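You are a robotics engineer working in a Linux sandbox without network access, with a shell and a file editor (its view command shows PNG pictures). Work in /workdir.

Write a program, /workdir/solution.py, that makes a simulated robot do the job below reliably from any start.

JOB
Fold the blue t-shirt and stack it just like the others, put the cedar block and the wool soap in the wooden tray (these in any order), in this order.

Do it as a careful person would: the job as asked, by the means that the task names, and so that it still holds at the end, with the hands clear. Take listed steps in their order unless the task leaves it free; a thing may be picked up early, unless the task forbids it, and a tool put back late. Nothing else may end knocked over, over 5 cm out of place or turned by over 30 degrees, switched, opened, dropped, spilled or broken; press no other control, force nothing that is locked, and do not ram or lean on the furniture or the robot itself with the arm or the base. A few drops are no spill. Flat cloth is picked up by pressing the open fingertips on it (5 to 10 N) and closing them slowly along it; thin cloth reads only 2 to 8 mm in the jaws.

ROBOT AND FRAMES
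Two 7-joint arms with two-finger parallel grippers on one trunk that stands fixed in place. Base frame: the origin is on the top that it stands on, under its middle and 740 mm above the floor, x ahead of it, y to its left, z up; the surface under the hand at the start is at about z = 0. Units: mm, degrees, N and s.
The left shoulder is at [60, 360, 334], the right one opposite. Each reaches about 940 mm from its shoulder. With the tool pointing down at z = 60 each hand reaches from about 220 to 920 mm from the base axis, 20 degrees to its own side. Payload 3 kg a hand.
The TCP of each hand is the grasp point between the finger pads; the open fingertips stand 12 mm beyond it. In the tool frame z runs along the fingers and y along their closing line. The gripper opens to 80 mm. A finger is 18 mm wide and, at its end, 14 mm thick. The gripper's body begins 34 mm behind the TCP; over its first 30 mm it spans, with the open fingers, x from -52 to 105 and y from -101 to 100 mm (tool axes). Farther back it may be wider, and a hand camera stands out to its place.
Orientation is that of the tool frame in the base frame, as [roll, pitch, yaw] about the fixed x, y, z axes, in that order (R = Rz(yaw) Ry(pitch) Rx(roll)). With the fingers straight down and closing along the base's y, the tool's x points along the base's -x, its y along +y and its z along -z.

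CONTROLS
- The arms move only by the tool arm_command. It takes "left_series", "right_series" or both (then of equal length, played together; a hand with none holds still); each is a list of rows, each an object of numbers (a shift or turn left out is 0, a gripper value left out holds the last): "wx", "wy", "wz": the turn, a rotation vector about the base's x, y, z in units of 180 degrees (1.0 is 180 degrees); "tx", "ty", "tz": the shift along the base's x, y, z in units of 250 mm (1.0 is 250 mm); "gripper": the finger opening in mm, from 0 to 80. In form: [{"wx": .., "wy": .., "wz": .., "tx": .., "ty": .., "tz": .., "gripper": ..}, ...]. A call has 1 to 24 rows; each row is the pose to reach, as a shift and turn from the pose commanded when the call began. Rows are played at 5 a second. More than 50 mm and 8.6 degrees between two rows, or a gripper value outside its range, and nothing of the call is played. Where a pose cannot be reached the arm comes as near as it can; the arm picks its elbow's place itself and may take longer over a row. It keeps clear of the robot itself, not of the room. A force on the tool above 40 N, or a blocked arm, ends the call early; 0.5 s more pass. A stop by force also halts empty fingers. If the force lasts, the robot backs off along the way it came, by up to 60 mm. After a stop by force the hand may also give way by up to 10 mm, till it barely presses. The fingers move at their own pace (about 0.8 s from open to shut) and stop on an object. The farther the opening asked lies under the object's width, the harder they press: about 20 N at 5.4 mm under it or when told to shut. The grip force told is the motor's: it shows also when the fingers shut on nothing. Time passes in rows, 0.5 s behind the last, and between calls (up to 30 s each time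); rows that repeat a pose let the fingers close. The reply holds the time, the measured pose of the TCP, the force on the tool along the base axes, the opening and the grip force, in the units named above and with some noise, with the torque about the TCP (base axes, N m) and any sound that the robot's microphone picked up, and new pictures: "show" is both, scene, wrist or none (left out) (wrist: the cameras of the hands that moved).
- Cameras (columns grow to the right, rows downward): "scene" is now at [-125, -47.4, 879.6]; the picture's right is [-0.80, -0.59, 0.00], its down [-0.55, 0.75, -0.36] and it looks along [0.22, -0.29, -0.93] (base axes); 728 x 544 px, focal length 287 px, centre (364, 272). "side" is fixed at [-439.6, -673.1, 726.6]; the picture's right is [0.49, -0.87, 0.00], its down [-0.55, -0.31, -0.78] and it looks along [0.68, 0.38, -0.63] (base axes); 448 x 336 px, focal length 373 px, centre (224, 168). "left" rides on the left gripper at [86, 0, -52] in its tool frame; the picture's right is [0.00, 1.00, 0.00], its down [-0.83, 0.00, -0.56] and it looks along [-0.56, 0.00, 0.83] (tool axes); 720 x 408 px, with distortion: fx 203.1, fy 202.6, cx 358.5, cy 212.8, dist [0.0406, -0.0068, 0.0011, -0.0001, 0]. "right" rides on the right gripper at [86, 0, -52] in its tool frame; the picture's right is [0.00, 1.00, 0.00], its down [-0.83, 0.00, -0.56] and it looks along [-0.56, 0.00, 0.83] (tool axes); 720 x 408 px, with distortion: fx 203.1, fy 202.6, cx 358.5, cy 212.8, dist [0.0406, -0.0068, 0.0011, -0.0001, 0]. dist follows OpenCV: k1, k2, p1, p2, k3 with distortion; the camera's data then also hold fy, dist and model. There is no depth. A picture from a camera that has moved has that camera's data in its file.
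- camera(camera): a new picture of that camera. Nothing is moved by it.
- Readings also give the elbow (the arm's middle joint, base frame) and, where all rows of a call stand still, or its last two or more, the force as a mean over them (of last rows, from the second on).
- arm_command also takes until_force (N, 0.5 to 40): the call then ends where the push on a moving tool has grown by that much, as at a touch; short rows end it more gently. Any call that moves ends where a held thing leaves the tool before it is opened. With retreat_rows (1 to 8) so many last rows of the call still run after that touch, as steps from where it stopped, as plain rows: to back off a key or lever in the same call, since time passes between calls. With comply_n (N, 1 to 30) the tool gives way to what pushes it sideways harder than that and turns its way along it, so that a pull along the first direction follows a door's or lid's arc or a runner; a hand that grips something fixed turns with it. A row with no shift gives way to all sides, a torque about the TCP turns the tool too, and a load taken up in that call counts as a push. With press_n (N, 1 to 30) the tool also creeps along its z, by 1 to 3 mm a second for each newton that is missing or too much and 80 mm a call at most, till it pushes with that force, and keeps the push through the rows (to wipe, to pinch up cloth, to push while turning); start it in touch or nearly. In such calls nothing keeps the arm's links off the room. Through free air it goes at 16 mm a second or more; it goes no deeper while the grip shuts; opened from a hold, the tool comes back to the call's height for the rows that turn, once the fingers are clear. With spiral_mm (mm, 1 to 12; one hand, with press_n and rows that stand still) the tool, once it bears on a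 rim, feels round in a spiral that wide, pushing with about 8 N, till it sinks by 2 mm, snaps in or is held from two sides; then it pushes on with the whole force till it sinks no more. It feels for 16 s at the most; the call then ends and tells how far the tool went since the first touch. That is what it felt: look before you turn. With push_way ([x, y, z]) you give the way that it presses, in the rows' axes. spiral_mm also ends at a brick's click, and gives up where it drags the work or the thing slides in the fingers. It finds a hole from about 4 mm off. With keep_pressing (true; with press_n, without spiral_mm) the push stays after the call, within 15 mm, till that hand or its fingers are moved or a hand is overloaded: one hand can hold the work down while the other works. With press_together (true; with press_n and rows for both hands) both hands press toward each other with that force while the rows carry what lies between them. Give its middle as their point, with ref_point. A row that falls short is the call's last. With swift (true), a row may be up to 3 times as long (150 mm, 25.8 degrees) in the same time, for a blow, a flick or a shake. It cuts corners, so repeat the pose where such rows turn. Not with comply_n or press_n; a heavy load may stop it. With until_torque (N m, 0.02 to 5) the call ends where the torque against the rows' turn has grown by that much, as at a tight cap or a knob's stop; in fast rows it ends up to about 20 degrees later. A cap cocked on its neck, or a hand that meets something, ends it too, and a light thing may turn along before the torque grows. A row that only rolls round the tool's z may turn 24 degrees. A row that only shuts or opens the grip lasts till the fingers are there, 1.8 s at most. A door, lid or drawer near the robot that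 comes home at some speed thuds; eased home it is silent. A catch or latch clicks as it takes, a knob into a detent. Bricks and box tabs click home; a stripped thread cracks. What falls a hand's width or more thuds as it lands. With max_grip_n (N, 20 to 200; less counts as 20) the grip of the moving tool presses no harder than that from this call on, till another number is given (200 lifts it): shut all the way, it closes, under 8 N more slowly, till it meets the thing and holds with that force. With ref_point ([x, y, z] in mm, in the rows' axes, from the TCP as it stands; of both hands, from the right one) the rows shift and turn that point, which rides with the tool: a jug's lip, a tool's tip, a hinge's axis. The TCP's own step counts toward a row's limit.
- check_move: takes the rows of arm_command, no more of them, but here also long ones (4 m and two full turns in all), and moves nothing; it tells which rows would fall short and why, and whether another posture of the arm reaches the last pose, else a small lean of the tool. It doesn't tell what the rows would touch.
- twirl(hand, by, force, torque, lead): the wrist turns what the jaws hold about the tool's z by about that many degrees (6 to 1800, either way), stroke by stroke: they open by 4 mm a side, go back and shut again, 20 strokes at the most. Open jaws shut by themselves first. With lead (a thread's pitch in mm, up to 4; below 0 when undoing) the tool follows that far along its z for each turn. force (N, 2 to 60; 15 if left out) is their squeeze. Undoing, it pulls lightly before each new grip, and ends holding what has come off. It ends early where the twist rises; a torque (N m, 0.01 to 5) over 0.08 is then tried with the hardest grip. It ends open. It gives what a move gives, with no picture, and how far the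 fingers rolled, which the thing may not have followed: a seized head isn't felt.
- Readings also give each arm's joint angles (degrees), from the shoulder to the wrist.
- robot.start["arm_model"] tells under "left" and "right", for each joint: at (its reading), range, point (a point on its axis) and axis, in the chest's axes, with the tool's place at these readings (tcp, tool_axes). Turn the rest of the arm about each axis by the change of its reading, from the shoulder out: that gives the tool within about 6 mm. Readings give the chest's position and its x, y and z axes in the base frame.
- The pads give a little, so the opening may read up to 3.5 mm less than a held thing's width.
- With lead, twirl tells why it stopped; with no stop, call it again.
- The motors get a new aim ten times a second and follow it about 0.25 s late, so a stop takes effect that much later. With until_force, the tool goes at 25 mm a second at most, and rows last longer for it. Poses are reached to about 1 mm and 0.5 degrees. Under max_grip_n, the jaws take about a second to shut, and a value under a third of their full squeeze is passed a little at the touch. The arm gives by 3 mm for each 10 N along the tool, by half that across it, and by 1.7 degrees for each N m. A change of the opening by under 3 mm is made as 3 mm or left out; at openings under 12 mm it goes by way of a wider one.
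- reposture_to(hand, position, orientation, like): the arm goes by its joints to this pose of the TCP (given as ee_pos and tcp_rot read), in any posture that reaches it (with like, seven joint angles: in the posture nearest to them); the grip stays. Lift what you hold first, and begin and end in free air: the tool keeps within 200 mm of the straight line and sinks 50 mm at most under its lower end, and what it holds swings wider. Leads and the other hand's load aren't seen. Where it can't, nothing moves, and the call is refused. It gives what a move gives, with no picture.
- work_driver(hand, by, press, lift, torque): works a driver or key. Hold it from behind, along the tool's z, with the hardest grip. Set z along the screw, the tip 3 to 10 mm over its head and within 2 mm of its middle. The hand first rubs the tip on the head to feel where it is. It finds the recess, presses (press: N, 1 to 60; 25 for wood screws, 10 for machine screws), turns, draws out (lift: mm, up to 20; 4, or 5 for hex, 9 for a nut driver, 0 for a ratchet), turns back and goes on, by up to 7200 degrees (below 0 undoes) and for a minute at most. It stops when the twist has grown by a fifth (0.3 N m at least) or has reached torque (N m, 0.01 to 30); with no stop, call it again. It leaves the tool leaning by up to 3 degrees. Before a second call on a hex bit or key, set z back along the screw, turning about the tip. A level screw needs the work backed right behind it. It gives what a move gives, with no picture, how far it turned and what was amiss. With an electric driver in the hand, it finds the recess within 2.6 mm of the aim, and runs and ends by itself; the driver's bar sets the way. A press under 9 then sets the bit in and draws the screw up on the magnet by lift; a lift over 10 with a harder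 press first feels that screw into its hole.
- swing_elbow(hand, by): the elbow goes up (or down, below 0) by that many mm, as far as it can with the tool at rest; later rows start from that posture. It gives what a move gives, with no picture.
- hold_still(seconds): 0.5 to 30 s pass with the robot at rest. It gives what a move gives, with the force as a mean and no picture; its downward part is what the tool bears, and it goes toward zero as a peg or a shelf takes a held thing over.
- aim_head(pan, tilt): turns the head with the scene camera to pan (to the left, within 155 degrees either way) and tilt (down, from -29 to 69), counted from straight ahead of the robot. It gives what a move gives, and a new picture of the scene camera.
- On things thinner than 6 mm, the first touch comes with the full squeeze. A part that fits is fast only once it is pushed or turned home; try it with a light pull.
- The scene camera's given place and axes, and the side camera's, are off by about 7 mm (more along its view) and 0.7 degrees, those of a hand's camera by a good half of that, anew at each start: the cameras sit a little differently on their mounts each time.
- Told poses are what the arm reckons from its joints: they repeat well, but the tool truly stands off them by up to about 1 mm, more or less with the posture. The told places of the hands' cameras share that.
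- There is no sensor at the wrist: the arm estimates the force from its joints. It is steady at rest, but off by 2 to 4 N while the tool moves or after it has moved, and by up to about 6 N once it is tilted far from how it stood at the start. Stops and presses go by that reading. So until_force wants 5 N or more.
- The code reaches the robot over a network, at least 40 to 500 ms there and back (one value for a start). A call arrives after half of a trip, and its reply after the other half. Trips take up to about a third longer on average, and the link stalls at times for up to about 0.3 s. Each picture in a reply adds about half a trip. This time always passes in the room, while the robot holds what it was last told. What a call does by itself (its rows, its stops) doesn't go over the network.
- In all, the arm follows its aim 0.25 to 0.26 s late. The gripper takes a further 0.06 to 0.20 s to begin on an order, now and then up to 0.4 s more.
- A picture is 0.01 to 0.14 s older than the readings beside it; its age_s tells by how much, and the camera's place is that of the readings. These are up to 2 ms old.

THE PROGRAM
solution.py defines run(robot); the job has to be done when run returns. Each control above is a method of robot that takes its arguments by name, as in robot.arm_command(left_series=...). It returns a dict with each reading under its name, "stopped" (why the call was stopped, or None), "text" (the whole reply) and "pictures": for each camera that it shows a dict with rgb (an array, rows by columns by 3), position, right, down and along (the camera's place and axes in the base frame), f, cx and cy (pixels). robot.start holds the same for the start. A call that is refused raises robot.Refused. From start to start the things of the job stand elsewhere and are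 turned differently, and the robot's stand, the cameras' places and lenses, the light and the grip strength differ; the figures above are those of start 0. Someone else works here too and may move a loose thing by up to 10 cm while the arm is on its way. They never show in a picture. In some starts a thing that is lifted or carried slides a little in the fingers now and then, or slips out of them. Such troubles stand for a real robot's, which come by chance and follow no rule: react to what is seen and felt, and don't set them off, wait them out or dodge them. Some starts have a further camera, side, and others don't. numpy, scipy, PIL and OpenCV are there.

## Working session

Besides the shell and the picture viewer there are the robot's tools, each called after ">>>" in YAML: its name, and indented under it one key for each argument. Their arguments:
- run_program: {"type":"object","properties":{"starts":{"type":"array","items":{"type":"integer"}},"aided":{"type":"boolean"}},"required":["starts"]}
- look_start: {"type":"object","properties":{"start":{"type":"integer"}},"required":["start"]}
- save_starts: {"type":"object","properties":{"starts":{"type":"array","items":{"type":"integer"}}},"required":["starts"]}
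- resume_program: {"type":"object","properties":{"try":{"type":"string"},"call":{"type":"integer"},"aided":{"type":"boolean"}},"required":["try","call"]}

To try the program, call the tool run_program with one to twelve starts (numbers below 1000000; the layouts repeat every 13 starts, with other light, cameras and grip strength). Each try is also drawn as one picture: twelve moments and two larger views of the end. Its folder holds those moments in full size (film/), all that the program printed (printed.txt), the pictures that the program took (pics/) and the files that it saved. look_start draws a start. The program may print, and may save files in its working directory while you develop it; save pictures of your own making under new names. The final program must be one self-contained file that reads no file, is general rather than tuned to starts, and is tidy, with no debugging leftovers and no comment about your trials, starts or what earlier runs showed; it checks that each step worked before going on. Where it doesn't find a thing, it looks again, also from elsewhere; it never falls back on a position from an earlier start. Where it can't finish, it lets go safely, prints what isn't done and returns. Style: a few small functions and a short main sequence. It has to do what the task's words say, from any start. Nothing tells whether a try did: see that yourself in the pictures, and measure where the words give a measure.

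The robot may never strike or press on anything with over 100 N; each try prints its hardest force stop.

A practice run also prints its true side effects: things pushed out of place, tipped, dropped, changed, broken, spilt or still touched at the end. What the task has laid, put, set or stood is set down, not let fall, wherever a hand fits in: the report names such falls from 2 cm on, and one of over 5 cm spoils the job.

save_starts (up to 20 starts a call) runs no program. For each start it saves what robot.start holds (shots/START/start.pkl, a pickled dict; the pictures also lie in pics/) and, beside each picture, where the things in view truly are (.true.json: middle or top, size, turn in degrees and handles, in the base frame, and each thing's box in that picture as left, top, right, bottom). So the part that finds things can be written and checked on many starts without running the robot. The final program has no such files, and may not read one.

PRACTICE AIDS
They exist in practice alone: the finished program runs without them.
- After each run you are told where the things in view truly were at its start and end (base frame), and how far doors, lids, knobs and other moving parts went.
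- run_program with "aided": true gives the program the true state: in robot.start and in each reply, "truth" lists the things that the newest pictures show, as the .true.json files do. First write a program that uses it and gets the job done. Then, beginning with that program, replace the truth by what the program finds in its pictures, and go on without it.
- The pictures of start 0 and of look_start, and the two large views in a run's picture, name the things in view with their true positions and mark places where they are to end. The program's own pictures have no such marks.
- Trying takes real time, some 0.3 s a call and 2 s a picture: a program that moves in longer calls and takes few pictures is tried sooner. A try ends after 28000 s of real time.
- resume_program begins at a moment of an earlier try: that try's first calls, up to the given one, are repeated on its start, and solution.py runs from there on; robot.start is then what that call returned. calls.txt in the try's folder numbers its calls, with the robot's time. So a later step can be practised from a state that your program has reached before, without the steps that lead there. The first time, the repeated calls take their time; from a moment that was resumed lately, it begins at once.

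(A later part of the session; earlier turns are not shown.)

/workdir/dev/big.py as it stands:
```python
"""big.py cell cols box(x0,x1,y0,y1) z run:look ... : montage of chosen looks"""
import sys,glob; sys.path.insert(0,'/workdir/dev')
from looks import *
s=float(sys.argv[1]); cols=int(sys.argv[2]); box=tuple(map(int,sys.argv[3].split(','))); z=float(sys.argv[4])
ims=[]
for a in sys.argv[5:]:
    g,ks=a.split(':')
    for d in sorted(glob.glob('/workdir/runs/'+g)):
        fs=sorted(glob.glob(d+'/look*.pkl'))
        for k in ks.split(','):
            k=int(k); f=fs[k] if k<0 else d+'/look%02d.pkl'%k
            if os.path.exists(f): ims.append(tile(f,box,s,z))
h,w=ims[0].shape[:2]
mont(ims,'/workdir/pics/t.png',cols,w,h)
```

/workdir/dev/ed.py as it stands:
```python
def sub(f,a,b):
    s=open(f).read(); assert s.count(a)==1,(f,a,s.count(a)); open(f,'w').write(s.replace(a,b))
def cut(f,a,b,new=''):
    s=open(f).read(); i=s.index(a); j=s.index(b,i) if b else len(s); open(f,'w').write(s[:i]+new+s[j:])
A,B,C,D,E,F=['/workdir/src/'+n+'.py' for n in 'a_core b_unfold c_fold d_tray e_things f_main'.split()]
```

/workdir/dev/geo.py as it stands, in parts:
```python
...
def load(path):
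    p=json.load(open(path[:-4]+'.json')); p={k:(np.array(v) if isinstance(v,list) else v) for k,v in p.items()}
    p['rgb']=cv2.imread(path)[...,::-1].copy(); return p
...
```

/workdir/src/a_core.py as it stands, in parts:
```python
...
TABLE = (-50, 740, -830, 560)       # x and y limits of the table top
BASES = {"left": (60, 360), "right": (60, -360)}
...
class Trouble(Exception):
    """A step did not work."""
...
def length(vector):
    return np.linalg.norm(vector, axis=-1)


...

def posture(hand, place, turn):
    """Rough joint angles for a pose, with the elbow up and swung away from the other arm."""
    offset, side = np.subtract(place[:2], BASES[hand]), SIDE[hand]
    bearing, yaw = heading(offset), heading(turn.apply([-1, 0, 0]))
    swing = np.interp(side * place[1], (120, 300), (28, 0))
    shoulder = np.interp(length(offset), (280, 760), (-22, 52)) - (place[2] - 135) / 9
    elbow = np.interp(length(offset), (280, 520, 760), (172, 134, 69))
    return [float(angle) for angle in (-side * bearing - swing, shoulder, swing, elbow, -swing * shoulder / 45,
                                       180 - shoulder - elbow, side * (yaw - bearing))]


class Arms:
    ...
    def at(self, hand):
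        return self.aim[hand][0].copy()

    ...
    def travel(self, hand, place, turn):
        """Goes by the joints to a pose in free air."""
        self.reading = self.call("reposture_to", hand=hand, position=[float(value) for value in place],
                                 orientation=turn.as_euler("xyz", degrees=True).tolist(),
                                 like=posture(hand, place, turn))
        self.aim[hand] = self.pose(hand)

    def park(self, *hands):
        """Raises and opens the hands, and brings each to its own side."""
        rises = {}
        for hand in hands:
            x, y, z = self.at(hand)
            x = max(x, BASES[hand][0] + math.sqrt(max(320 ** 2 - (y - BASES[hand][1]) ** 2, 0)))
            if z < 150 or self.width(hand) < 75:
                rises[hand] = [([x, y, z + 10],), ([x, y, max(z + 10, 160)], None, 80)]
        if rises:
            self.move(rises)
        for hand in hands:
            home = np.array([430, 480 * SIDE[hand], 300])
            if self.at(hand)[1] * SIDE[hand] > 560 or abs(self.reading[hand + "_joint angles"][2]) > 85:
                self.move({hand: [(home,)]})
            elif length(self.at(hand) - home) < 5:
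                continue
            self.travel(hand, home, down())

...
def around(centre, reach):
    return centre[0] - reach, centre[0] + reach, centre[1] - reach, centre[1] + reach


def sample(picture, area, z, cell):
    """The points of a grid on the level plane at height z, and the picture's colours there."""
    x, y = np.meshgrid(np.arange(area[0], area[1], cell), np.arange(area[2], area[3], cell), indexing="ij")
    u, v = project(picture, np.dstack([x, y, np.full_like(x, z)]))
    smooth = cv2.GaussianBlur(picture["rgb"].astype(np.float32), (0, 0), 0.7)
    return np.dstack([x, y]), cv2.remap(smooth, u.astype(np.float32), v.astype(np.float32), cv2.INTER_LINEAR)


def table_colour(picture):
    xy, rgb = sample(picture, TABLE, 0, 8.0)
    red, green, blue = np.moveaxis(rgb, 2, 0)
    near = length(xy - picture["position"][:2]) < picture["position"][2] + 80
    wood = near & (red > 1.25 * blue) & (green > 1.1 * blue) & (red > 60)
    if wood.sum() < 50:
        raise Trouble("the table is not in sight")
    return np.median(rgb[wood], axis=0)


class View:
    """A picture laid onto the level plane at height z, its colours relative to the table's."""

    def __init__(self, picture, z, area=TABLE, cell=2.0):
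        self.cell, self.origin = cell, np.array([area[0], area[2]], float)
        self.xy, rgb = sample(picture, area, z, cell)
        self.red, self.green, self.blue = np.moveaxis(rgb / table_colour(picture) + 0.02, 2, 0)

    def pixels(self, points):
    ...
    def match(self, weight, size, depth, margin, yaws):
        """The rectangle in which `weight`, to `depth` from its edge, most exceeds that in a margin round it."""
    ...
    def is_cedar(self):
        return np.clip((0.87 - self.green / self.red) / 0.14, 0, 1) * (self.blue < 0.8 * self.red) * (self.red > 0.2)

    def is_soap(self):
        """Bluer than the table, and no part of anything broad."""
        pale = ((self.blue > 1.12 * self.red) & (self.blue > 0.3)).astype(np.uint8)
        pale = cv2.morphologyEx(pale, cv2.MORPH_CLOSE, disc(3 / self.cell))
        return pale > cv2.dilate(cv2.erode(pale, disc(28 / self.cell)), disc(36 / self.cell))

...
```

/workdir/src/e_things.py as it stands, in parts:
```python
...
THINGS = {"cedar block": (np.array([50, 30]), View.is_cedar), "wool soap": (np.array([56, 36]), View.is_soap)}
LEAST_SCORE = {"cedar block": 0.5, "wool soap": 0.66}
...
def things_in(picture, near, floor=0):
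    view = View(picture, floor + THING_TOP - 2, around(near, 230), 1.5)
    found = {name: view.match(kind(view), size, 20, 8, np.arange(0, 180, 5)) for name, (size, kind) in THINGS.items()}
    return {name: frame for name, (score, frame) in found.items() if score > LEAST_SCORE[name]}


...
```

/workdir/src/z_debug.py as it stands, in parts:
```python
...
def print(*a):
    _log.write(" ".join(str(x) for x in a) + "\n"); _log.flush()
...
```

View /workdir/pics/t.png

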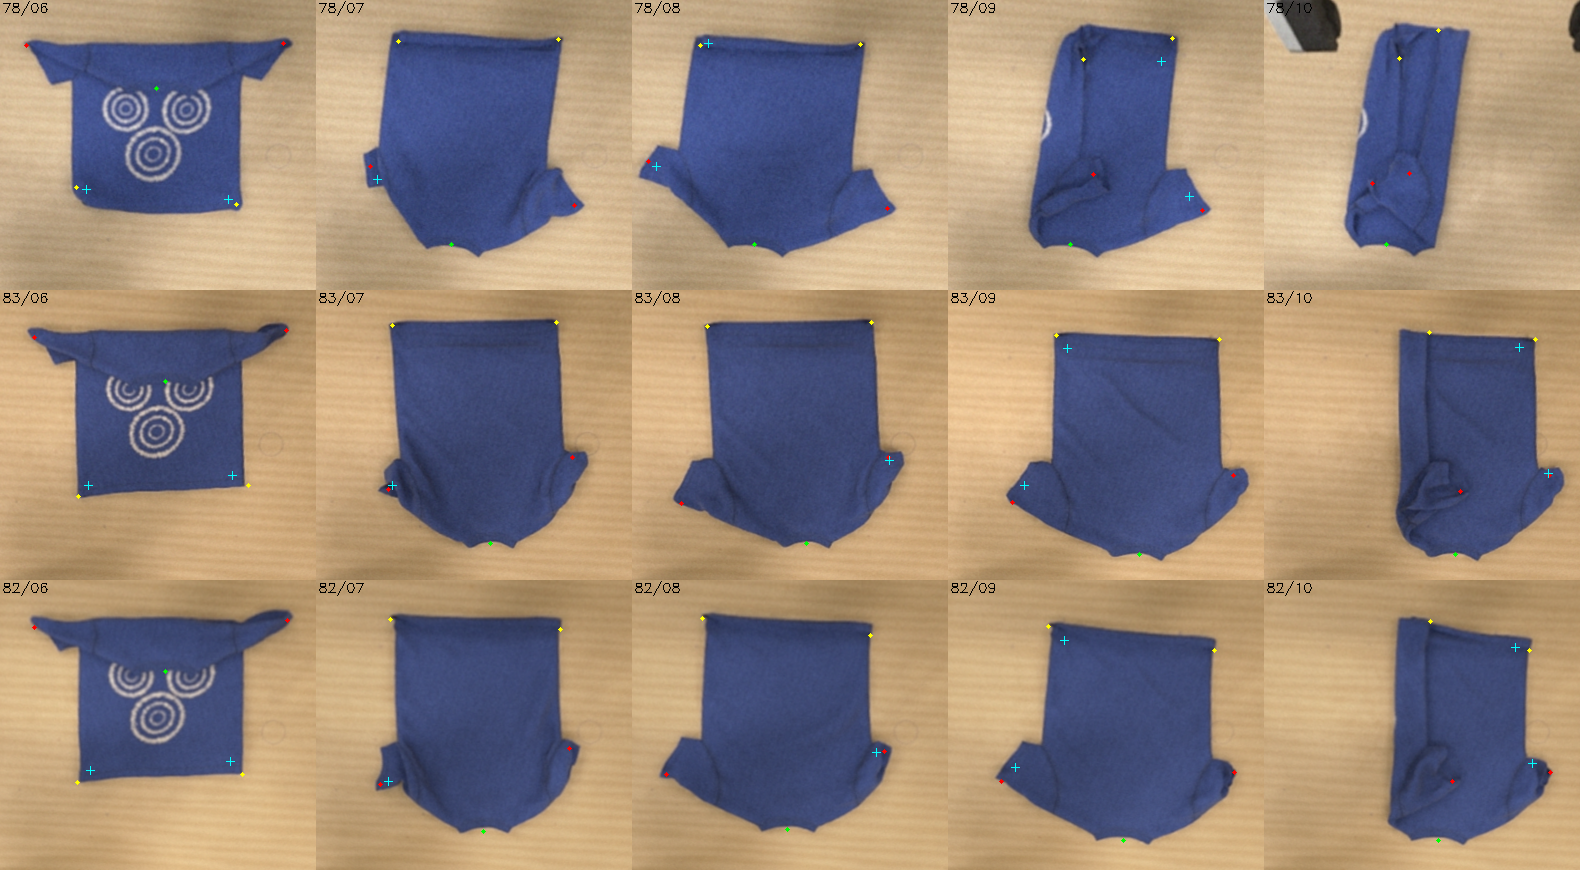

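```bash
cd /workdir && sed 's/axes=[^>]*>//g' runs/035_start82/log.txt | awk '/> put_in_tray/{f=1} f' | grep -v "reposture" | cut -c1-200; sed 's/axes=[^>]*>//g' runs/035_start83/log.txt | awk '/^LOOK 43 /{f=1} /^LOOK 47 /{f=0} f' | grep -v reposture | cut -c1-210
```

```text
> put_in_tray  cedar block [102, -630] 
> see_in_tray  [102, -630] 
> see_tray  [102, -630] 
    #223 503   r [431, -480, 300] w79.9 f[1, 0, 0] q[-72,-17,54,132,4,83,-23]
LOOK 27 #226 [([[204, -559, 51], [174, -630, 57], [70, -626, 61], [111, -613, 66]], [213, -603, 52], 83.0)]
< see_tray Frame<centre=[101, -629] yaw=0 
LOOK 28 #228 [([[204, -559, 51], [174, -630, 57], [70, -626, 61], [111, -613, 66]], [213, -603, 52], 83.0)]
> things_in pic [101, -629] 6 
< things_in {}
< see_in_tray (Frame<centre=[101, -629] yaw=0 ,{})
> pick  cedar block (545,-550) 10 
    #229 517   r [430, -481, 301] w79.9 f[0, 0, 1] q[-54,-22,36,140,8,71,-25]
LOOK 29 #232 [([[204, -559, 51], [174, -630, 57], [70, -626, 61], [111, -613, 66]], [213, -603, 52], 83.0)]
> things_in pic (545,-550) 
< things_in {cedar block:Frame<centre=[544, -552] yaw=90 ,wool soap:Frame<centre=[544, -669] yaw=90 }
LOOK 30 #234 [([[204, -559, 51], [174, -630, 57], [70, -626, 61], [111, -613, 66]], [213, -603, 52], 83.0)]
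> things_in pic [544, -552] 
< things_in {cedar block:Frame<centre=[542, -551] yaw=90 ,wool soap:Frame<centre=[546, -666] yaw=90 }
    #235 525   r [558, -551, 114] w75.9 f[1, 0, 0] q[-11,22,-10,123,0,45,-20]
    #236 529   r [542, -551, 20] w75.9 f[1, 0, -2] q[-12,32,-8,125,2,33,-21]
    #237 531   r [541, -551, 20] w49.5 f[1, -1, 0] q[-12,32,-8,125,2,32,-21]
< pick -10
> carry  ([451, -629],[351, -732],[56, -732]) R 6 
    #238 537   r [251, -732, 51] w49.5 f[0, 0, -1] q[-33,20,-27,145,29,30,4]
    #239 539   r [55, -732, 52] w49.5 f[0, 0, -1] q[-49,17,-36,153,25,26,-19]
    #240 541  STOP(stopped in row 3 (right hand): the force on the tool changed by as much as was asked; the commanded pose now l) r [55, -732, 26] w49.5 f[0, 0, 0] q[-51,22,-32,151,34,24,-25]
    #241 542   r [55, -732, 26] w65.3 f[0, 0, 0] q[-51,22,-32,151,34,24,-25]
    #242 543   r [55, -731, 150] w65.3 f[1, 0, -1] q[-38,-9,-54,154,-12,41,8]
< carry True
> see_in_tray  [102, -630] 
> see_tray  [102, -630] 
    #243 544   r [60, -731, 160] w79.9 f[0, 1, -1] q[-39,-11,-53,154,-13,44,10]
    #244 547   r [430, -480, 300] w79.9 f[0, 0, -2] q[-14,-24,-7,148,7,60,66]
LOOK 31 #247 [([[204, -559, 51], [174, -630, 57], [70, -626, 61], [111, -613, 66]], [213, -603, 52], 83.0)]
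< see_tray Frame<centre=[100, -629] yaw=0 
LOOK 32 #249 [([[204, -559, 51], [174, -630, 57], [70, -626, 61], [111, -613, 66]], [213, -603, 52], 83.0)]
> things_in pic [100, -629] 6 
< things_in {cedar block:Frame<centre=[56, -738] yaw=0 }
< see_in_tray (Frame<centre=[100, -629] yaw=0 ,{cedar block:[-44, -108]})
> put_in_tray  wool soap [102, -630] 
> see_in_tray  [102, -630] 
> see_tray  [102, -630] 
    #250 562   r [430, -479, 299] w79.9 f[1, 0, -1] q[-55,-22,37,140,8,71,-25]
LOOK 33 #253 [([[204, -559, 51], [174, -630, 57], [70, -626, 61], [111, -613, 66]], [213, -603, 52], 83.0)]
< see_tray Frame<centre=[102, -627] yaw=0 
LOOK 34 #255 [([[204, -559, 51], [174, -630, 57], [70, -626, 61], [111, -613, 66]], [213, -603, 52], 83.0)]
> things_in pic [102, -627] 6 
< things_in {cedar block:Frame<centre=[56, -737] yaw=0 ,wool soap:Frame<centre=[274, -566] yaw=85 }
< see_in_tray (Frame<centre=[102, -627] yaw=0 ,{cedar block:[-46, -110]})
> pick  wool soap (545,-670) 10 
    #256 574   r [430, -479, 300] w79.9 f[-1, 0, 0] q[-55,-22,37,140,8,71,-25]
LOOK 35 #259 [([[204, -559, 51], [174, -630, 57], [70, -626, 61], [111, -613, 66]], [213, -603, 52], 83.0)]
> things_in pic (545,-670) 
< things_in {wool soap:Frame<centre=[546, -670] yaw=90 }
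LOOK 36 #261 [([[204, -559, 51], [174, -630, 57], [70, -626, 61], [111, -613, 66]], [213, -603, 52], 83.0)]
> things_in pic [546, -670] 
< things_in {wool soap:Frame<centre=[546, -671] yaw=90 }
    #262 581   r [561, -672, 114] w79.9 f[1, 1, 0] q[-18,29,-13,111,2,49,-31]
    #263 585   r [545, -671, 20] w79.9 f[0, 1, -1] q[-20,39,-12,112,3,38,-32]
    #264 587   r [545, -671, 20] w55.4 f[0, 1, -1] q[-20,39,-12,112,3,38,-32]
< pick -10
> carry  ([452, -627],[352, -730],[146, -730]) R 6 
    #265 592   r [260, -730, 51] w55.4 f[0, 0, -2] q[-31,20,-28,144,30,30,4]
    #266 594   r [146, -730, 51] w55.4 f[0, 1, 0] q[-39,17,-34,151,28,27,-8]
    #267 596   r [146, -730, 26] w55.4 f[0, 0, 0] q[-42,22,-29,149,34,25,-13]
    #268 597   r [146, -730, 26] w71.3 f[1, 0, -1] q[-42,22,-29,150,34,25,-13]
    #269 598   r [146, -730, 150] w71.3 f[-1, 0, -2] q[-32,-6,-47,153,-4,41,15]
< carry True
> see_in_tray  [102, -630] 
> see_tray  [102, -630] 
    #270 599   r [145, -730, 160] w79.9 f[0, 0, 0] q[-33,-8,-46,153,-6,43,17]
    #271 602   r [429, -479, 300] w79.9 f[0, 0, -1] q[-13,-24,-8,148,7,60,66]
LOOK 37 #274 [([[204, -559, 51], [174, -630, 57], [70, -626, 61], [111, -613, 66]], [213, -603, 52], 83.0)]
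< see_tray Frame<centre=[102, -629] yaw=0 
LOOK 38 #276 [([[204, -559, 51], [174, -630, 57], [70, -626, 61], [111, -613, 66]], [213, -603, 52], 83.0)]
> things_in pic [102, -629] 6 
< things_in {}
< see_in_tray (Frame<centre=[102, -629] yaw=0 ,{})
> pick  wool soap [300, -700] 10 
    #277 617   r [430, -482, 301] w79.9 f[0, 0, 0] q[-55,-22,37,140,8,71,-26]
LOOK 39 #280 [([[204, -559, 51], [174, -630, 57], [70, -626, 61], [111, -613, 66]], [213, -603, 52], 83.0)]
> things_in pic [300, -700] 
< things_in {wool soap:Frame<centre=[145, -734] yaw=0 }
LOOK 40 #282 [([[204, -559, 51], [174, -630, 57], [70, -626, 61], [111, -613, 66]], [213, -603, 52], 83.0)]
> things_in pic [145, -734] 
< things_in {cedar block:Frame<centre=[56, -738] yaw=0 ,wool soap:Frame<centre=[146, -732] yaw=0 }
    #283 628   r [146, -749, 114] w79.9 f[0, 1, -2] q[-87,4,9,150,2,35,11]
    #284 632   r [146, -732, 21] w79.9 f[0, 1, -2] q[-89,20,10,151,-5,20,16]
    #285 634   r [146, -732, 20] w55.4 f[1, 0, -1] q[-89,20,10,151,-5,19,16]
< pick -10
> carry  ([452, -629],[352, -732],[57, -732]) R 6 
    #286 639   r [279, -732, 52] w55.4 f[0, 0, -2] q[-80,19,17,144,-2,27,30]
    #287 642   r [57, -732, 51] w55.4 f[1, 1, 0] q[-98,13,7,154,-5,24,3]
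    #288 643  STOP(stopped in row 3 (right hand): the force on the tool changed by as much as was asked; the commanded pose now l) r [57, -732, 41] w55.4 f[1, 0, 0] q[-98,15,6,153,-6,22,4]
    #289 644   r [58, -732, 40] w71.6 f[2, 0, 0] q[-98,15,6,153,-6,22,4]
    #290 646   r [58, -731, 150] w71.6 f[0, 0, -1] q[-97,-5,7,155,1,41,-1]
< carry True
> see_in_tray  [102, -630] 
> see_tray  [102, -630] 
    #291 647   r [60, -732, 159] w79.5 f[0, 0, -2] q[-97,-7,7,154,1,43,0]
    #292 650   r [430, -479, 300] w79.5 f[0, 0, -1] q[-65,-31,40,146,30,67,47]
LOOK 41 #295 [([[204, -559, 51], [174, -630, 57], [70, -626, 61], [111, -613, 66]], [213, -603, 52], 83.0)]
< see_tray Frame<centre=[101, -629] yaw=0 
LOOK 42 #297 [([[204, -559, 51], [174, -630, 57], [70, -626, 61], [111, -613, 66]], [213, -603, 52], 83.0)]
> things_in pic [101, -629] 6 
< things_in {wool soap:Frame<centre=[55, -735] yaw=5 }
< see_in_tray (Frame<centre=[101, -629] yaw=0 ,{wool soap:[-46, -106]})
    #298 662   l [430, 480, 300] w79.9 f[0, 0, 0] q[-19,-26,1,150,1,56,-18] r [171, -679, 220] w79.5 f[1, -1, 0] q[-76,-24,11,161,-11,49,-59]
    #299 665   r [430, -481, 301] w79.5 f[1, -1, -1] q[-54,-22,36,140,8,71,-26]
LOOK 43 #457 [([[643, 60, 16], [623, -22, 8], [526, 37, 4], [532, -11, 13]], [650, 20, 22], 52.0)]
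< extent [[-109, -44], [102, 132]]
> see_packet  
LOOK 44 #460 [([[643, 60, 16], [623, -22, 8], [526, 37, 4], [532, -11, 13]], [650, 20, 22], 52.0)]
  layout Frame<centre=[642, 36] yaw=9.58  len 200 widths [183, 188, 185, 183, 179] print 3128.0 sleeves [-180, 89] [-186, -90]
< see_packet Layout<shirt=Shirt<centre=[545, 19] print_area=3128> frame=Frame<centre=[642, 36] yaw=9.58  length=200>
> draw_onto  Layout<shirt=Shirt<centre=[545, 19] print_area=3128> frame=Frame<centre=[642, 36] yaw=9.58  length=200> Frame<centre=[261, 8] yaw=0  
> scoop  {left:((463,75.7),R,[-1, 0]),right:((486,-60.4),R,[-1, 0])} 18 46 
    #464 1045   l [439, 71, 53] w45.8 f[-2, -3, 0] q[17,22,17,140,-19,20,-29] r [461, -65, 52] w46.0 f[0, -2, 2] q[17,24,16,136,-18,21,-51]
    #465 1046  STOP(stopped in row 4 (left hand): the force on the tool passed its limit at 40 N (the readings are from after the ) l [439, 71, 34] w46.0 f[-1, -1, 1] q[19,25,15,139,-21,18,-28] r [461, -65, 33]
    SHORT want [[439, 72, 18], [462, -64, 18]] [[19, 25, 15, 139, -21, 18, -28], [19, 28, 14, 135, -20, 19, -49]]
    #466 1047  STOP(stopped in row 3 (left hand): the force on the tool passed its limit at 41 N (the readings are from after the ) l [445, 69, 34] w30.8 f[-1, -2, 1] q[18,26,16,138,-21,18,-28] r [466, -64, 22]
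    SHORT want [[462, 75, 18], [484, -61, 18]] [[18, 26, 16, 138, -21, 18, -28], [19, 30, 14, 134, -21, 18, -49]]
    #467 1052   l [207, 77, 80] w30.8 f[-1, -1, 0] q[23,1,40,165,28,22,-54] r [206, -61, 80] w23.1 f[0, -1, 1] q[26,3,37,163,25,22,-50]
    #468 1053   l [199, 77, 74] w30.8 f[0, -2, -1] q[24,2,40,166,28,20,-53] r [198, -61, 73] w23.1 f[0, 0, 1] q[27,4,37,164,25,20,-50]
    #469 1055   l [168, 77, 108] w60.7 f[-2, -1, 0] q[29,-11,44,168,40,30,-56] r [167, -61, 108] w53.0 f[0, -3, -1] q[30,-8,41,166,36,29,-52]
    #470 1056   l [210, 77, 160] w79.6 f[0, -3, 1] q[25,-20,38,164,34,43,-57] r [173, -61, 159] w80.1 f[-1, -1, 1] q[32,-21,38,165,36,43,-52]
> see_tray  [265, -36] 
LOOK 45 #474 [([[642, 59, 16], [622, -23, 9], [524, 36, 5], [529, -13, 12]], [646, 19, 19], 53.0)]
< see_tray Frame<centre=[274, -35] yaw=0 
> extent  Frame<centre=[274, -35] yaw=0  68 is_blue 
LOOK 46 #477 [([[642, 59, 16], [622, -23, 9], [524, 36, 5], [529, -13, 12]], [646, 19, 19], 53.0)]
< TROUBLE extent no shirt lies in the tray
    #479 1077   l [431, 480, 300] w79.6 f[1, -2, 1] q[-19,-26,1,150,1,56,-18] r [430, -480, 300] w80.1 f[1, 0, 2] q[-19,-26,1,150,1,56,-18]
< stack False
> lift_off  Frame<centre=[265, -36] yaw=0  
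```

```bash
cd /workdir && cat dev/t5.py; cat > dev/t6.py <<'E'
import sys,pickle,glob; sys.path.insert(0,'/workdir/dev')
src=''.join(open(f).read() for f in sorted(glob.glob('/workdir/src/[a-w]_*.py'))); exec(src)
from PIL import Image
ims=[]
for d,k,near,floor in (('035_start82',34,(102,-627),6),('035_start82',38,(102,-629),6),('035_start82',40,(145,-734),0)):
    p=pickle.load(open('/workdir/runs/%s/look%02d.pkl'%(d,k),'rb'))['pic']
    view=View(p,floor+18,around(near,230),1.5)
    print(k,table_colour(p),{n:(lambda r:(round(float(r[0]),2),r[1].centre))(view.match(kind(view),size,20,8,np.arange(0,180,5))) for n,(size,kind) in THINGS.items()})
    m=np.dstack([view.is_cedar(),view.is_soap(),0*view.red])[::-1,::-1]
    ims.append(np.hstack([p['rgb'],cv2.resize((m*255).astype(np.uint8),(408,408))]))
Image.fromarray(np.vstack(ims)).save('/workdir/pics/t.png')
E
python3 dev/t6.py
```

```text
import sys,glob,pickle,re; sys.path.insert(0,'/workdir/dev')
exec(''.join(open(f).read() for f in sorted(glob.glob('/workdir/src/[a-w]_*.py'))).replace("return {name: frame for name, (score, frame) in found.items() if score > LEAST_SCORE[name]}","return found"))
np.set_printoptions(precision=0,suppress=True,linewidth=200)
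from multiprocessing import Pool
def job(a):
    f,near,floor=a
    d=pickle.load(open(f,'rb')); t={x['name']:x for x in d['truth'] or []}
    r=things_in(d['pic'],near,floor); out=f[-20:-4]+' %d '%floor
    for n,(s,fr) in r.items():
        e=length(fr.centre-t[n]['centre'][:2]) if n in t else -1
        inv = n in t and np.abs(np.array(t[n]['centre'][:2])-near).max()<185
        out+=' %s %.2f err %3.0f %s'%(n[:4],s,e,'BAD' if (s>0.55 and not 0<=e<12) or (s<=0.55 and inv) else '   ')
    return out
jobs=[]
for d in sorted(glob.glob('/workdir/runs/'+sys.argv[1])):
    for l in open(d+'/log.txt'):
        if l.startswith('LOOK'): k=int(l.split()[1])
        m=re.match(r'> things_in pic [\[(]([-0-9.]+), ?([-0-9.]+)[\])] ?(\d*)',l)
        if m: jobs.append((d+'/look%02d.pkl'%k,np.array([float(m[1]),float(m[2])]),int(m[3] or 0)))
for o in Pool(4).map(job,jobs): print(o)
34 [253.52087 220.13977 159.48576] {'cedar block': (0.6, array([  56.5, -737. ])), 'wool soap': (0.68, array([ 274., -566.]))}
38 [253.60928 225.60686 163.92648] {'cedar block': (0.49, array([  55. , -737.5])), 'wool soap': (0.43, array([ 143.5, -733. ]))}
40 [184.63606 145.3772  100.27823] {'cedar block': (0.86, array([  56. , -737.5])), 'wool soap': (0.93, array([ 146., -733.]))}
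```

View /workdir/pics/t.png

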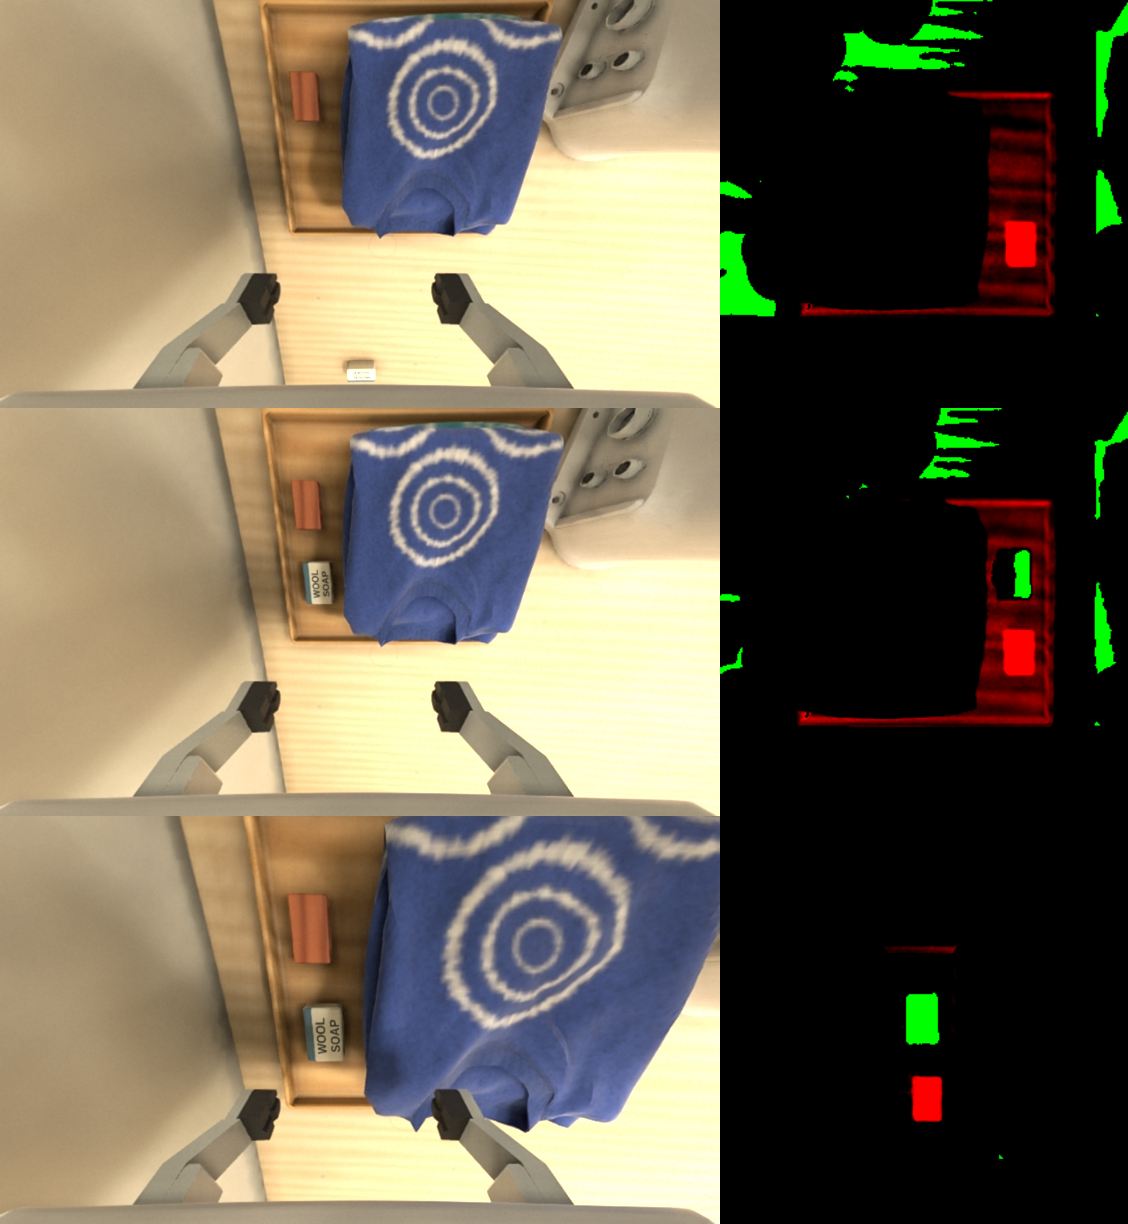

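```bash
cd /workdir && python3 dev/big.py 3.2 7 130,720,-380,380 5 '035*79:26,27,28,29,30,31,32,33,34,35,36,37,38,39' '035*83:13,14,15,16,17,18,19,20,21,22,23,24,25,26' '035*80:13,14,15,16,17,18,19,20,21,22,23,24,25,26'
```

```text
(no output)
```

View /workdir/pics/t.png

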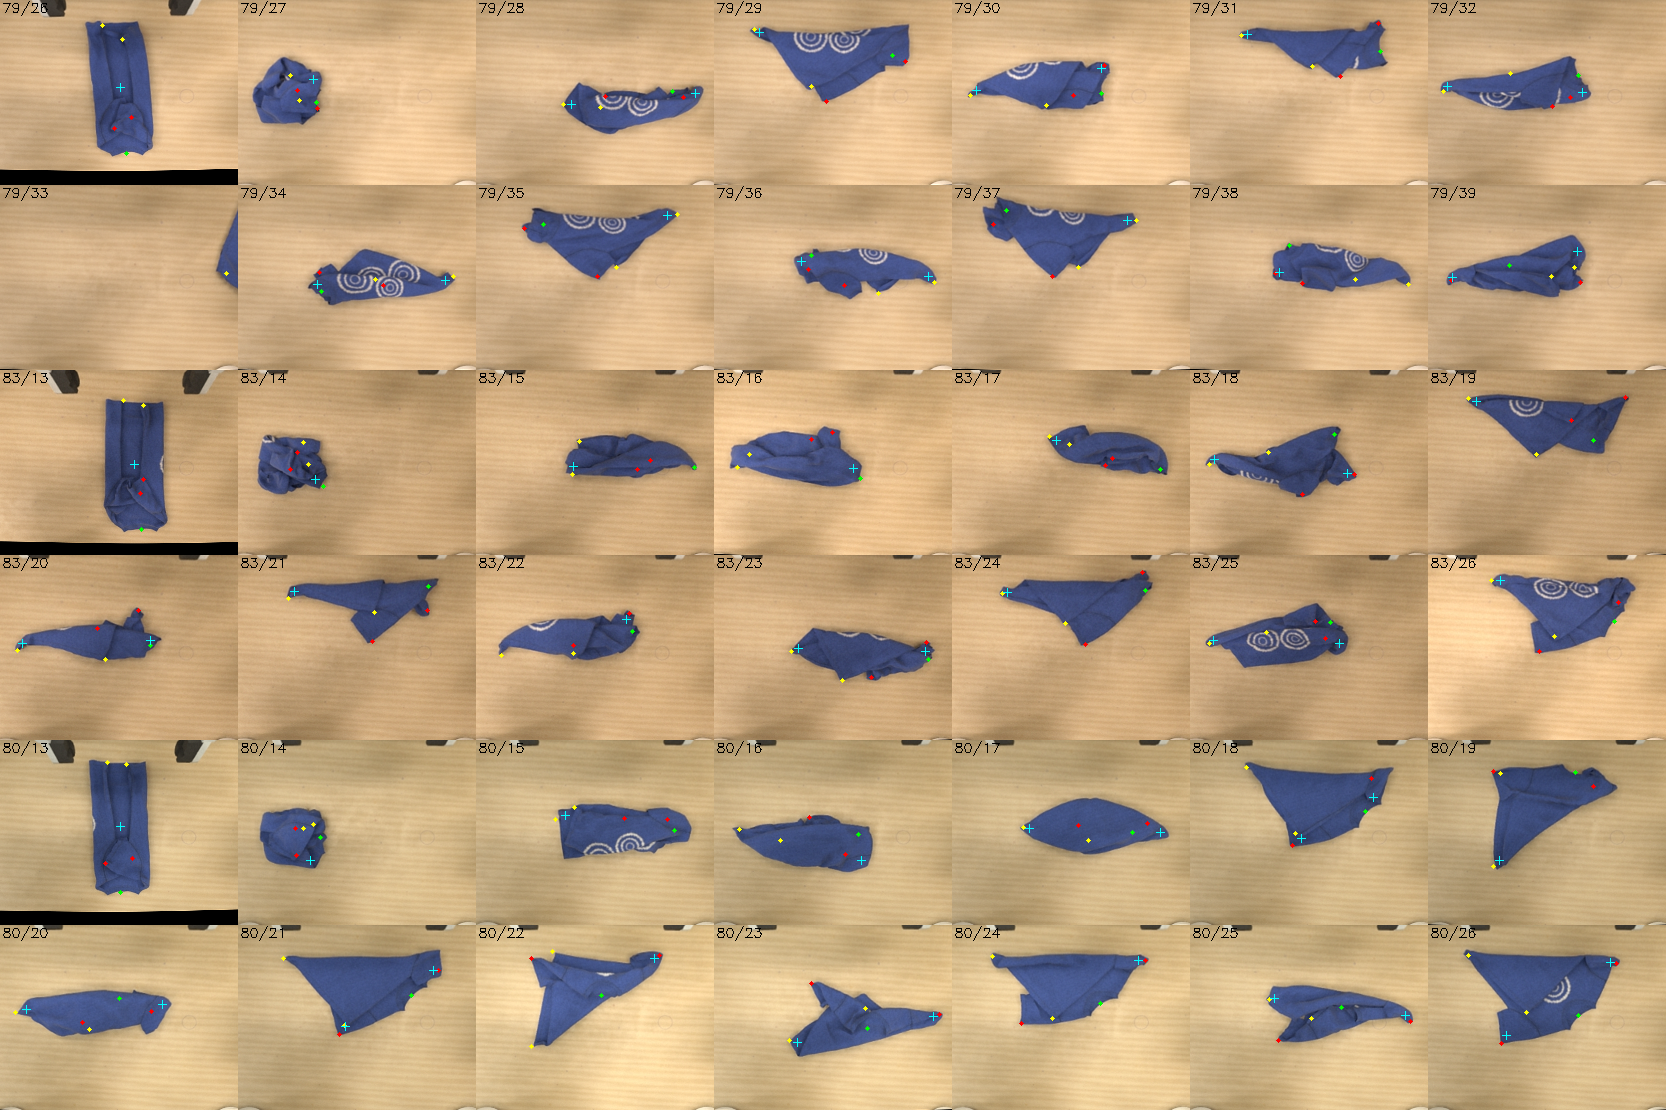

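```bash
cd /workdir && sed 's/axes=[^>]*>//g' runs/035_start79/log.txt | awk '/^LOOK 32 /{f=1} /^LOOK 34 /{print; f=0} f' | cut -c1-210; grep -h "^LOOK" runs/03[25]_*/log.txt | awk '{print $NF}' | tr -d ')]' | awk '$1>120' | wc -l;  grep -h "^LOOK" runs/03[25]_*/log.txt | wc -l; grep "^LOOK" runs/0{24,32,35}_*/log.txt | awk '{z=$NF; gsub(/[)\]]/,"",z); if (z+0>120) print $1,$2,z}' | tr '\n' ';'
```

```text
LOOK 32 #354 [([[426, 330, 15], [485, 115, 9], [408, -77, 6], [378, -18, 18]], [477, -102, 6], 42.0)]
    #355 832 reposture_to  l [430, 480, 300] w79.9 f[1, -1, -1] q[-19,-26,1,150,1,56,-18]
> spread  ([425, -113],[444, 317]) 482 330 
> pinch  {left:((444,317),R),right:((425,-113),R)} 
    #356 836   l [445, 316, 48] w46.1 f[0, 0, -1] q[5,14,1,157,-3,9,-84] r [425, -113, 49] w45.4 f[2, 4, 0] q[18,19,13,147,-18,15,-40]
    #357 837   l [444, 316, 13] w46.1 f[0, 0, 0] q[6,21,0,155,-4,4,-82] r [425, -112, 16] w45.4 f[-2, 3, 5] q[21,25,9,145,-22,11,-37]
    #358 843   l [444, 316, 13] w4.3 f[0, 0, 0] q[6,21,0,155,-4,4,-82] r [426, -113, 16] w6.1 f[0, 0, 2] q[21,25,9,145,-22,11,-37]
    #359 846   l [400, 207, 379] w4.3 f[0, 1, 0] q[13,-34,10,144,6,70,-71] r [400, -207, 380] w6.1 f[2, 3, -3] q[11,-34,12,144,6,70,-72]
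    #360 848  STOP(stopped in row 1 (right hand): the force on the tool changed by as much as was asked; the commanded pose now l) l [400, 237, 379] w4.3 f[0, -3, -1] q[12,-36,7,145,4,70,-74] r [400, -237, 380]
    #361 850   l [296, 230, 381] w4.3 f[0, -1, 0] q[17,-56,10,156,8,79,-69] r [295, -230, 380] w6.1 f[1, 4, 2] q[15,-56,10,156,9,79,-70]
    #362 853   l [601, 230, 21] w4.3 f[-2, 1, 0] q[7,34,6,123,-8,23,-70] r [599, -230, 22] w6.1 f[2, 5, 2] q[6,34,7,124,-9,23,-70]
    #363 855   l [630, 229, 55] w17.6 f[1, 1, -1] q[6,32,7,119,-8,29,-72] r [629, -230, 55] w19.8 f[0, 2, 2] q[5,32,8,119,-8,29,-72]
< spread ([620, 230],[620, -230])
    #364 857   l [630, 230, 161] w79.6 f[1, 0, -2] q[4,20,9,120,-5,41,-74] r [630, -230, 161] w79.9 f[1, 3, -1] q[2,20,10,120,-5,41,-74]
    #365 859 reposture_to  r [430, -480, 300] w79.9 f[0, 6, -1] q[-19,-26,1,150,1,56,-19]
    #366 861 reposture_to  l [430, 480, 300] w79.6 f[0, 0, -2] q[-18,-26,0,150,0,56,-18]
    #367 864 reposture_to  l [511, 0, 420] w79.6 f[1, 1, -1] q[24,16,12,84,9,99,36]
LOOK 33 #368 [([[692, -421, 8], [438, -346, 2], [374, -516, 112], [446, -611, 13]], [399, -544, 247], 309.0)]
    #369 867 reposture_to  l [430, 481, 300] w79.6 f[1, 0, -1] q[-19,-26,1,150,1,56,-19]
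  layout Frame<centre=[634, -378] yaw=21.8  len 416 widths [118, 153, 183, 225, 246, 239] print 5696.0 sleeves [-210, 99] [-316, -339]
> fold_fit Shirt<centre=[470, -538] print_area=5696> ([620, 230],[620, -230]) 
< fold_fit (0,None,None)
> drag_out  right [654, -410] 50.5 -1 
> pinch  {right:([654, -410],R)} 
    #370 870   r [655, -410, 50] w46.1 f[1, 4, 2] q[-10,34,5,116,-6,30,-51]
    #371 872   r [655, -410, 15] w46.1 f[0, 3, 2] q[-10,39,4,114,-7,26,-51]
    #372 877   r [655, -410, 15] w5.0 f[0, 4, 3] q[-10,39,4,115,-7,26,-50]
> trail  right -1 
    #373 882   r [420, 110, 560] w4.7 f[-1, 4, -1] q[21,12,38,72,-8,98,57]
    #374 886   r [421, -280, 31] w4.7 f[1, 4, 2] q[1,17,7,158,-20,5,28]
    #375 888   r [420, -310, 65] w18.7 f[0, 3, 0] q[-11,9,16,161,-13,10,17]
< trail ([420, -300])
< drag_out ([420, -300])
    #376 889   r [420, -310, 160] w79.9 f[-1, 4, 0] q[-12,-13,22,162,10,30,1]
    #377 891 reposture_to  r [430, -479, 300] w79.9 f[0, 3, -1] q[-20,-26,2,150,1,56,-19]
    #378 894 reposture_to  l [510, 0, 420] w79.6 f[0, 1, -2] q[24,15,12,84,10,99,36]
LOOK 34 #379 [([[428, -308, 2], [417, -60, 9], [439, 118, 7], [398, -85, 1]], [378, 114, 39], 50.0)]
5
624
runs/024_start64/log.txt:LOOK 39 558.0;runs/024_start64/log.txt:LOOK 40 558.0;runs/024_start64/log.txt:LOOK 59 554.0;runs/024_start64/log.txt:LOOK 60 554.0;runs/024_start64/log.txt:LOOK 78 572.0;runs/024_start64/log.txt:LOOK 79 572.0;runs/024_start66/log.txt:LOOK 24 567.0;runs/024_start66/log.txt:LOOK 25 567.0;runs/024_start67/log.txt:LOOK 24 559.0;runs/024_start67/log.txt:LOOK 25 559.0;runs/032_start76/log.txt:LOOK 17 311.0;runs/032_start77/log.txt:LOOK 23 550.0;runs/032_start77/log.txt:LOOK 24 551.0;runs/035_start79/log.txt:LOOK 33 309.0;runs/035_start83/log.txt:LOOK 48 570.0;
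```

```bash
cd /workdir && python3 - <<'E'
exec(open('dev/ed.py').read())
sub(A,'''def posture(hand''','''def roomy(hand, place):
    """The place, shifted ahead where the arm would have to fold up too tightly."""
    x, y, z = place
    return [max(x, BASES[hand][0] + math.sqrt(max(320 ** 2 - (y - BASES[hand][1]) ** 2, 0))), y, z]


def posture(hand''')
sub(A,'''            x, y, z = self.at(hand)
            x = max(x, BASES[hand][0] + math.sqrt(max(320 ** 2 - (y - BASES[hand][1]) ** 2, 0)))
''','''            x, y, z = roomy(hand, self.at(hand))
''')
cut(A,"def table_colour(","class View",'''def table_colour(picture, near):
    """The colour of the wood round a place."""
    xy, rgb = sample(picture, TABLE, 0, 8.0)
    red, green, blue = np.moveaxis(rgb, 2, 0)
    wood = (red > 1.25 * blue) & (green > 1.1 * blue) & (red > 60)
    if wood.sum() < 50:
        raise Trouble("the table is not in sight")
    return np.median(rgb[wood][np.argsort(length(xy[wood] - near))[:NW]], axis=0)

NW = 500

''')
sub(A,"rgb / table_colour(picture) + 0.02","rgb / table_colour(picture, self.xy.mean(axis=(0, 1))) + 0.02")
E
cat > dev/t5.py <<'E'
import sys,glob,pickle,re; sys.path.insert(0,'/workdir/dev')
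exec(''.join(open(f).read() for f in sorted(glob.glob('/workdir/src/[a-w]_*.py'))).replace("return {name: frame for name, (score, frame) in found.items() if score > LEAST_SCORE[name]}","return found"))
if len(sys.argv)>2: NW=int(sys.argv[2])
np.set_printoptions(precision=0,suppress=True,linewidth=200)
from multiprocessing import Pool
def job(a):
    f,near,floor=a
    d=pickle.load(open(f,'rb')); t={x['name']:x for x in d['truth'] or []}
    if not t: return []
    if floor: near=near+(0,-103)
    r=things_in(d['pic'],near,floor); out=[]
    for n,(s,fr) in r.items():
        e=length(fr.centre-t[n]['centre'][:2]) if n in t else -1
        inv = n in t and np.abs(np.array(t[n]['centre'][:2])-near).max()<(185 if d['pic']['position'][2]>250 else 100)
        out.append((f[-20:-4],floor,n,float(s),float(e),inv))
    return out
jobs=[]
for d in sorted(glob.glob('/workdir/runs/'+sys.argv[1])):
    for l in open(d+'/log.txt'):
        if l.startswith('LOOK'): k=int(l.split()[1])
        m=re.match(r'> things_in pic [\[(]([-0-9.]+), ?([-0-9.]+)[\])] ?(\d*)',l)
        if m: jobs.append((d+'/look%02d.pkl'%k,np.array([float(m[1]),float(m[2])]),int(m[3] or 0)))
R=sum(Pool(4).map(job,jobs),[])
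for n in THINGS:
    for fl in (0,6):
        good=sorted((round(s,2),f) for f,fo,m,s,e,inv in R if m==n and fo==fl and 0<=e<12 and inv)
        bad=sorted(((round(s,2),f,round(e)) for f,fo,m,s,e,inv in R if m==n and fo==fl and not 0<=e<12),reverse=True)
        miss=[(f,round(s,2),round(e)) for f,fo,m,s,e,inv in R if m==n and fo==fl and inv and not 0<=e<12]
        print(n,fl,len(good),'lowest good',good[:4],'\n     highest bad',bad[:4],'\n     miss',miss[:5])
E
nproc; time python3 dev/t5.py '0[23][245]_start[678]*' 500;
```

```text
2
cedar block 0 84 lowest good [(0.64, '4_start66/look90'), (0.69, '4_start66/look82'), (0.72, '4_start66/look86'), (0.73, '4_start69/look37')] 
     highest bad [(0.65, '4_start66/look16', 16), (0.59, '4_start66/look93', 23), (0.59, '2_start74/look16', 21), (0.58, '4_start66/look89', 23)] 
     miss [('4_start68/look38', 0.51, 28)]
cedar block 6 46 lowest good [(0.37, '5_start84/look32'), (0.46, '5_start84/look34'), (0.51, '5_start81/look34'), (0.53, '4_start66/look76')] 
     highest bad [(0.03, '4_start67/look53', 593), (0.01, '4_start69/look25', 390), (0.01, '2_start74/look26', 380), (0.01, '2_start71/look31', 376)] 
     miss [('5_start82/look42', 0.0, 163)]
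wool soap 0 126 lowest good [(0.74, '4_start67/look14'), (0.75, '2_start74/look14'), (0.77, '2_start61/look04'), (0.77, '4_start66/look14')] 
     highest bad [(0.76, '5_start78/look43', 367), (0.75, '5_start84/look30', 272), (0.74, '5_start82/look15', 112), (0.67, '5_start78/look41', 335)] 
     miss [('4_start67/look65', 0.28, 49)]
wool soap 6 20 lowest good [(0.48, '4_start68/look36'), (0.67, '5_start82/look42'), (0.79, '5_start84/look40'), (0.81, '2_start74/look40')] 
     highest bad [(0.01, '5_start85/look33', 579), (0.01, '5_start85/look27', 575), (0.01, '5_start84/look34', 554), (0.01, '5_start84/look32', 572)] 
     miss [('4_start67/look63', 0.01, 36), ('4_start67/look67', 0.01, 186)]
real	0m25.157s
user	0m46.007s
sys	0m2.517s
```

```bash
cd /workdir && cat > dev/t6.py <<'E'
import sys,pickle,glob,re; sys.path.insert(0,'/workdir/dev')
src=''.join(open(f).read() for f in sorted(glob.glob('/workdir/src/[a-w]_*.py'))); exec(src)
from PIL import Image
ims=[]
for a in sys.argv[1:]:
    g,k=a.split(':'); k=int(k); d=glob.glob('/workdir/runs/'+g)[0]
    for l in open(d+'/log.txt'):
        if l.startswith('LOOK'): kk=int(l.split()[1])
        m=re.match(r'> things_in pic [\[(]([-0-9.]+), ?([-0-9.]+)[\])] ?(\d*)',l)
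        if m and kk==k: near,floor=np.array([float(m[1]),float(m[2])]),int(m[3] or 0)
    if floor: near=near+(0,-103)
    p=pickle.load(open(d+'/look%02d.pkl'%k,'rb'))['pic']
    view=View(p,floor+18,around(near,230),1.5)
    print(a,near,table_colour(p,near),{n:(lambda r:(round(float(r[0]),2),r[1].centre))(view.match(kind(view),size,20,8,np.arange(0,180,5))) for n,(size,kind) in THINGS.items()})
    m=np.dstack([view.is_cedar(),view.is_soap(),0*view.red])[::-1,::-1]
    rgb=sample(p,around(near,230),floor+18,1.5)[1][::-1,::-1]
    ims.append(np.hstack([rgb.astype(np.uint8),(m*255).astype(np.uint8)]))
if len(ims)%2: ims.append(ims[-1]*0)
Image.fromarray(np.vstack([np.hstack(ims[i:i+2]) for i in range(0,len(ims),2)])).save('/workdir/pics/t.png')
E
python3 dev/t6.py 035*84:32 035*81:34 035*78:43 035*84:30 035*82:15 024*68:36 024*66:90 035*78:41
```

```text
035*84:32 [ 121. -732.] [128.99106  99.62486  65.76408] {'cedar block': (0.37, array([  77., -734.])), 'wool soap': (0.01, array([ -20.5, -786.5]))}
035*81:34 [ 119. -734.] [132.3499  105.87643  72.60901] {'cedar block': (0.51, array([  84. , -728.5])), 'wool soap': (0.01, array([ -10.5, -791.5]))}
035*78:43 [ 378. -438.] [161.95607 138.70947 106.81415] {'cedar block': (0.81, array([ 379. , -438.5])), 'wool soap': (0.76, array([ 497.5, -305. ]))}
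035*84:30 [ 544. -555.] [175.03256  153.97734  117.354294] {'cedar block': (0.79, array([ 545., -554.])), 'wool soap': (0.75, array([ 662. , -426.5]))}
035*82:15 [ 380. -470.] [253.60562 215.01038 157.99492] {'cedar block': (0.86, array([ 283.5, -445. ])), 'wool soap': (0.74, array([ 565.5, -560.5]))}
024*68:36 [ 116. -730.] [115.80508   86.80122   54.839714] {'cedar block': (0.8, array([  75., -720.])), 'wool soap': (0.48, array([ 165. , -727.5]))}
024*66:90 [ 182. -729.] [117.27571   86.89592   59.648064] {'cedar block': (0.64, array([  88.5, -726.5])), 'wool soap': (0.84, array([ 186. , -729.5]))}
035*78:41 [ 314. -480.] [150.7527  129.47466  98.15161] {'cedar block': (0.88, array([ 315. , -480.5])), 'wool soap': (0.67, array([ 417., -359.]))}
```

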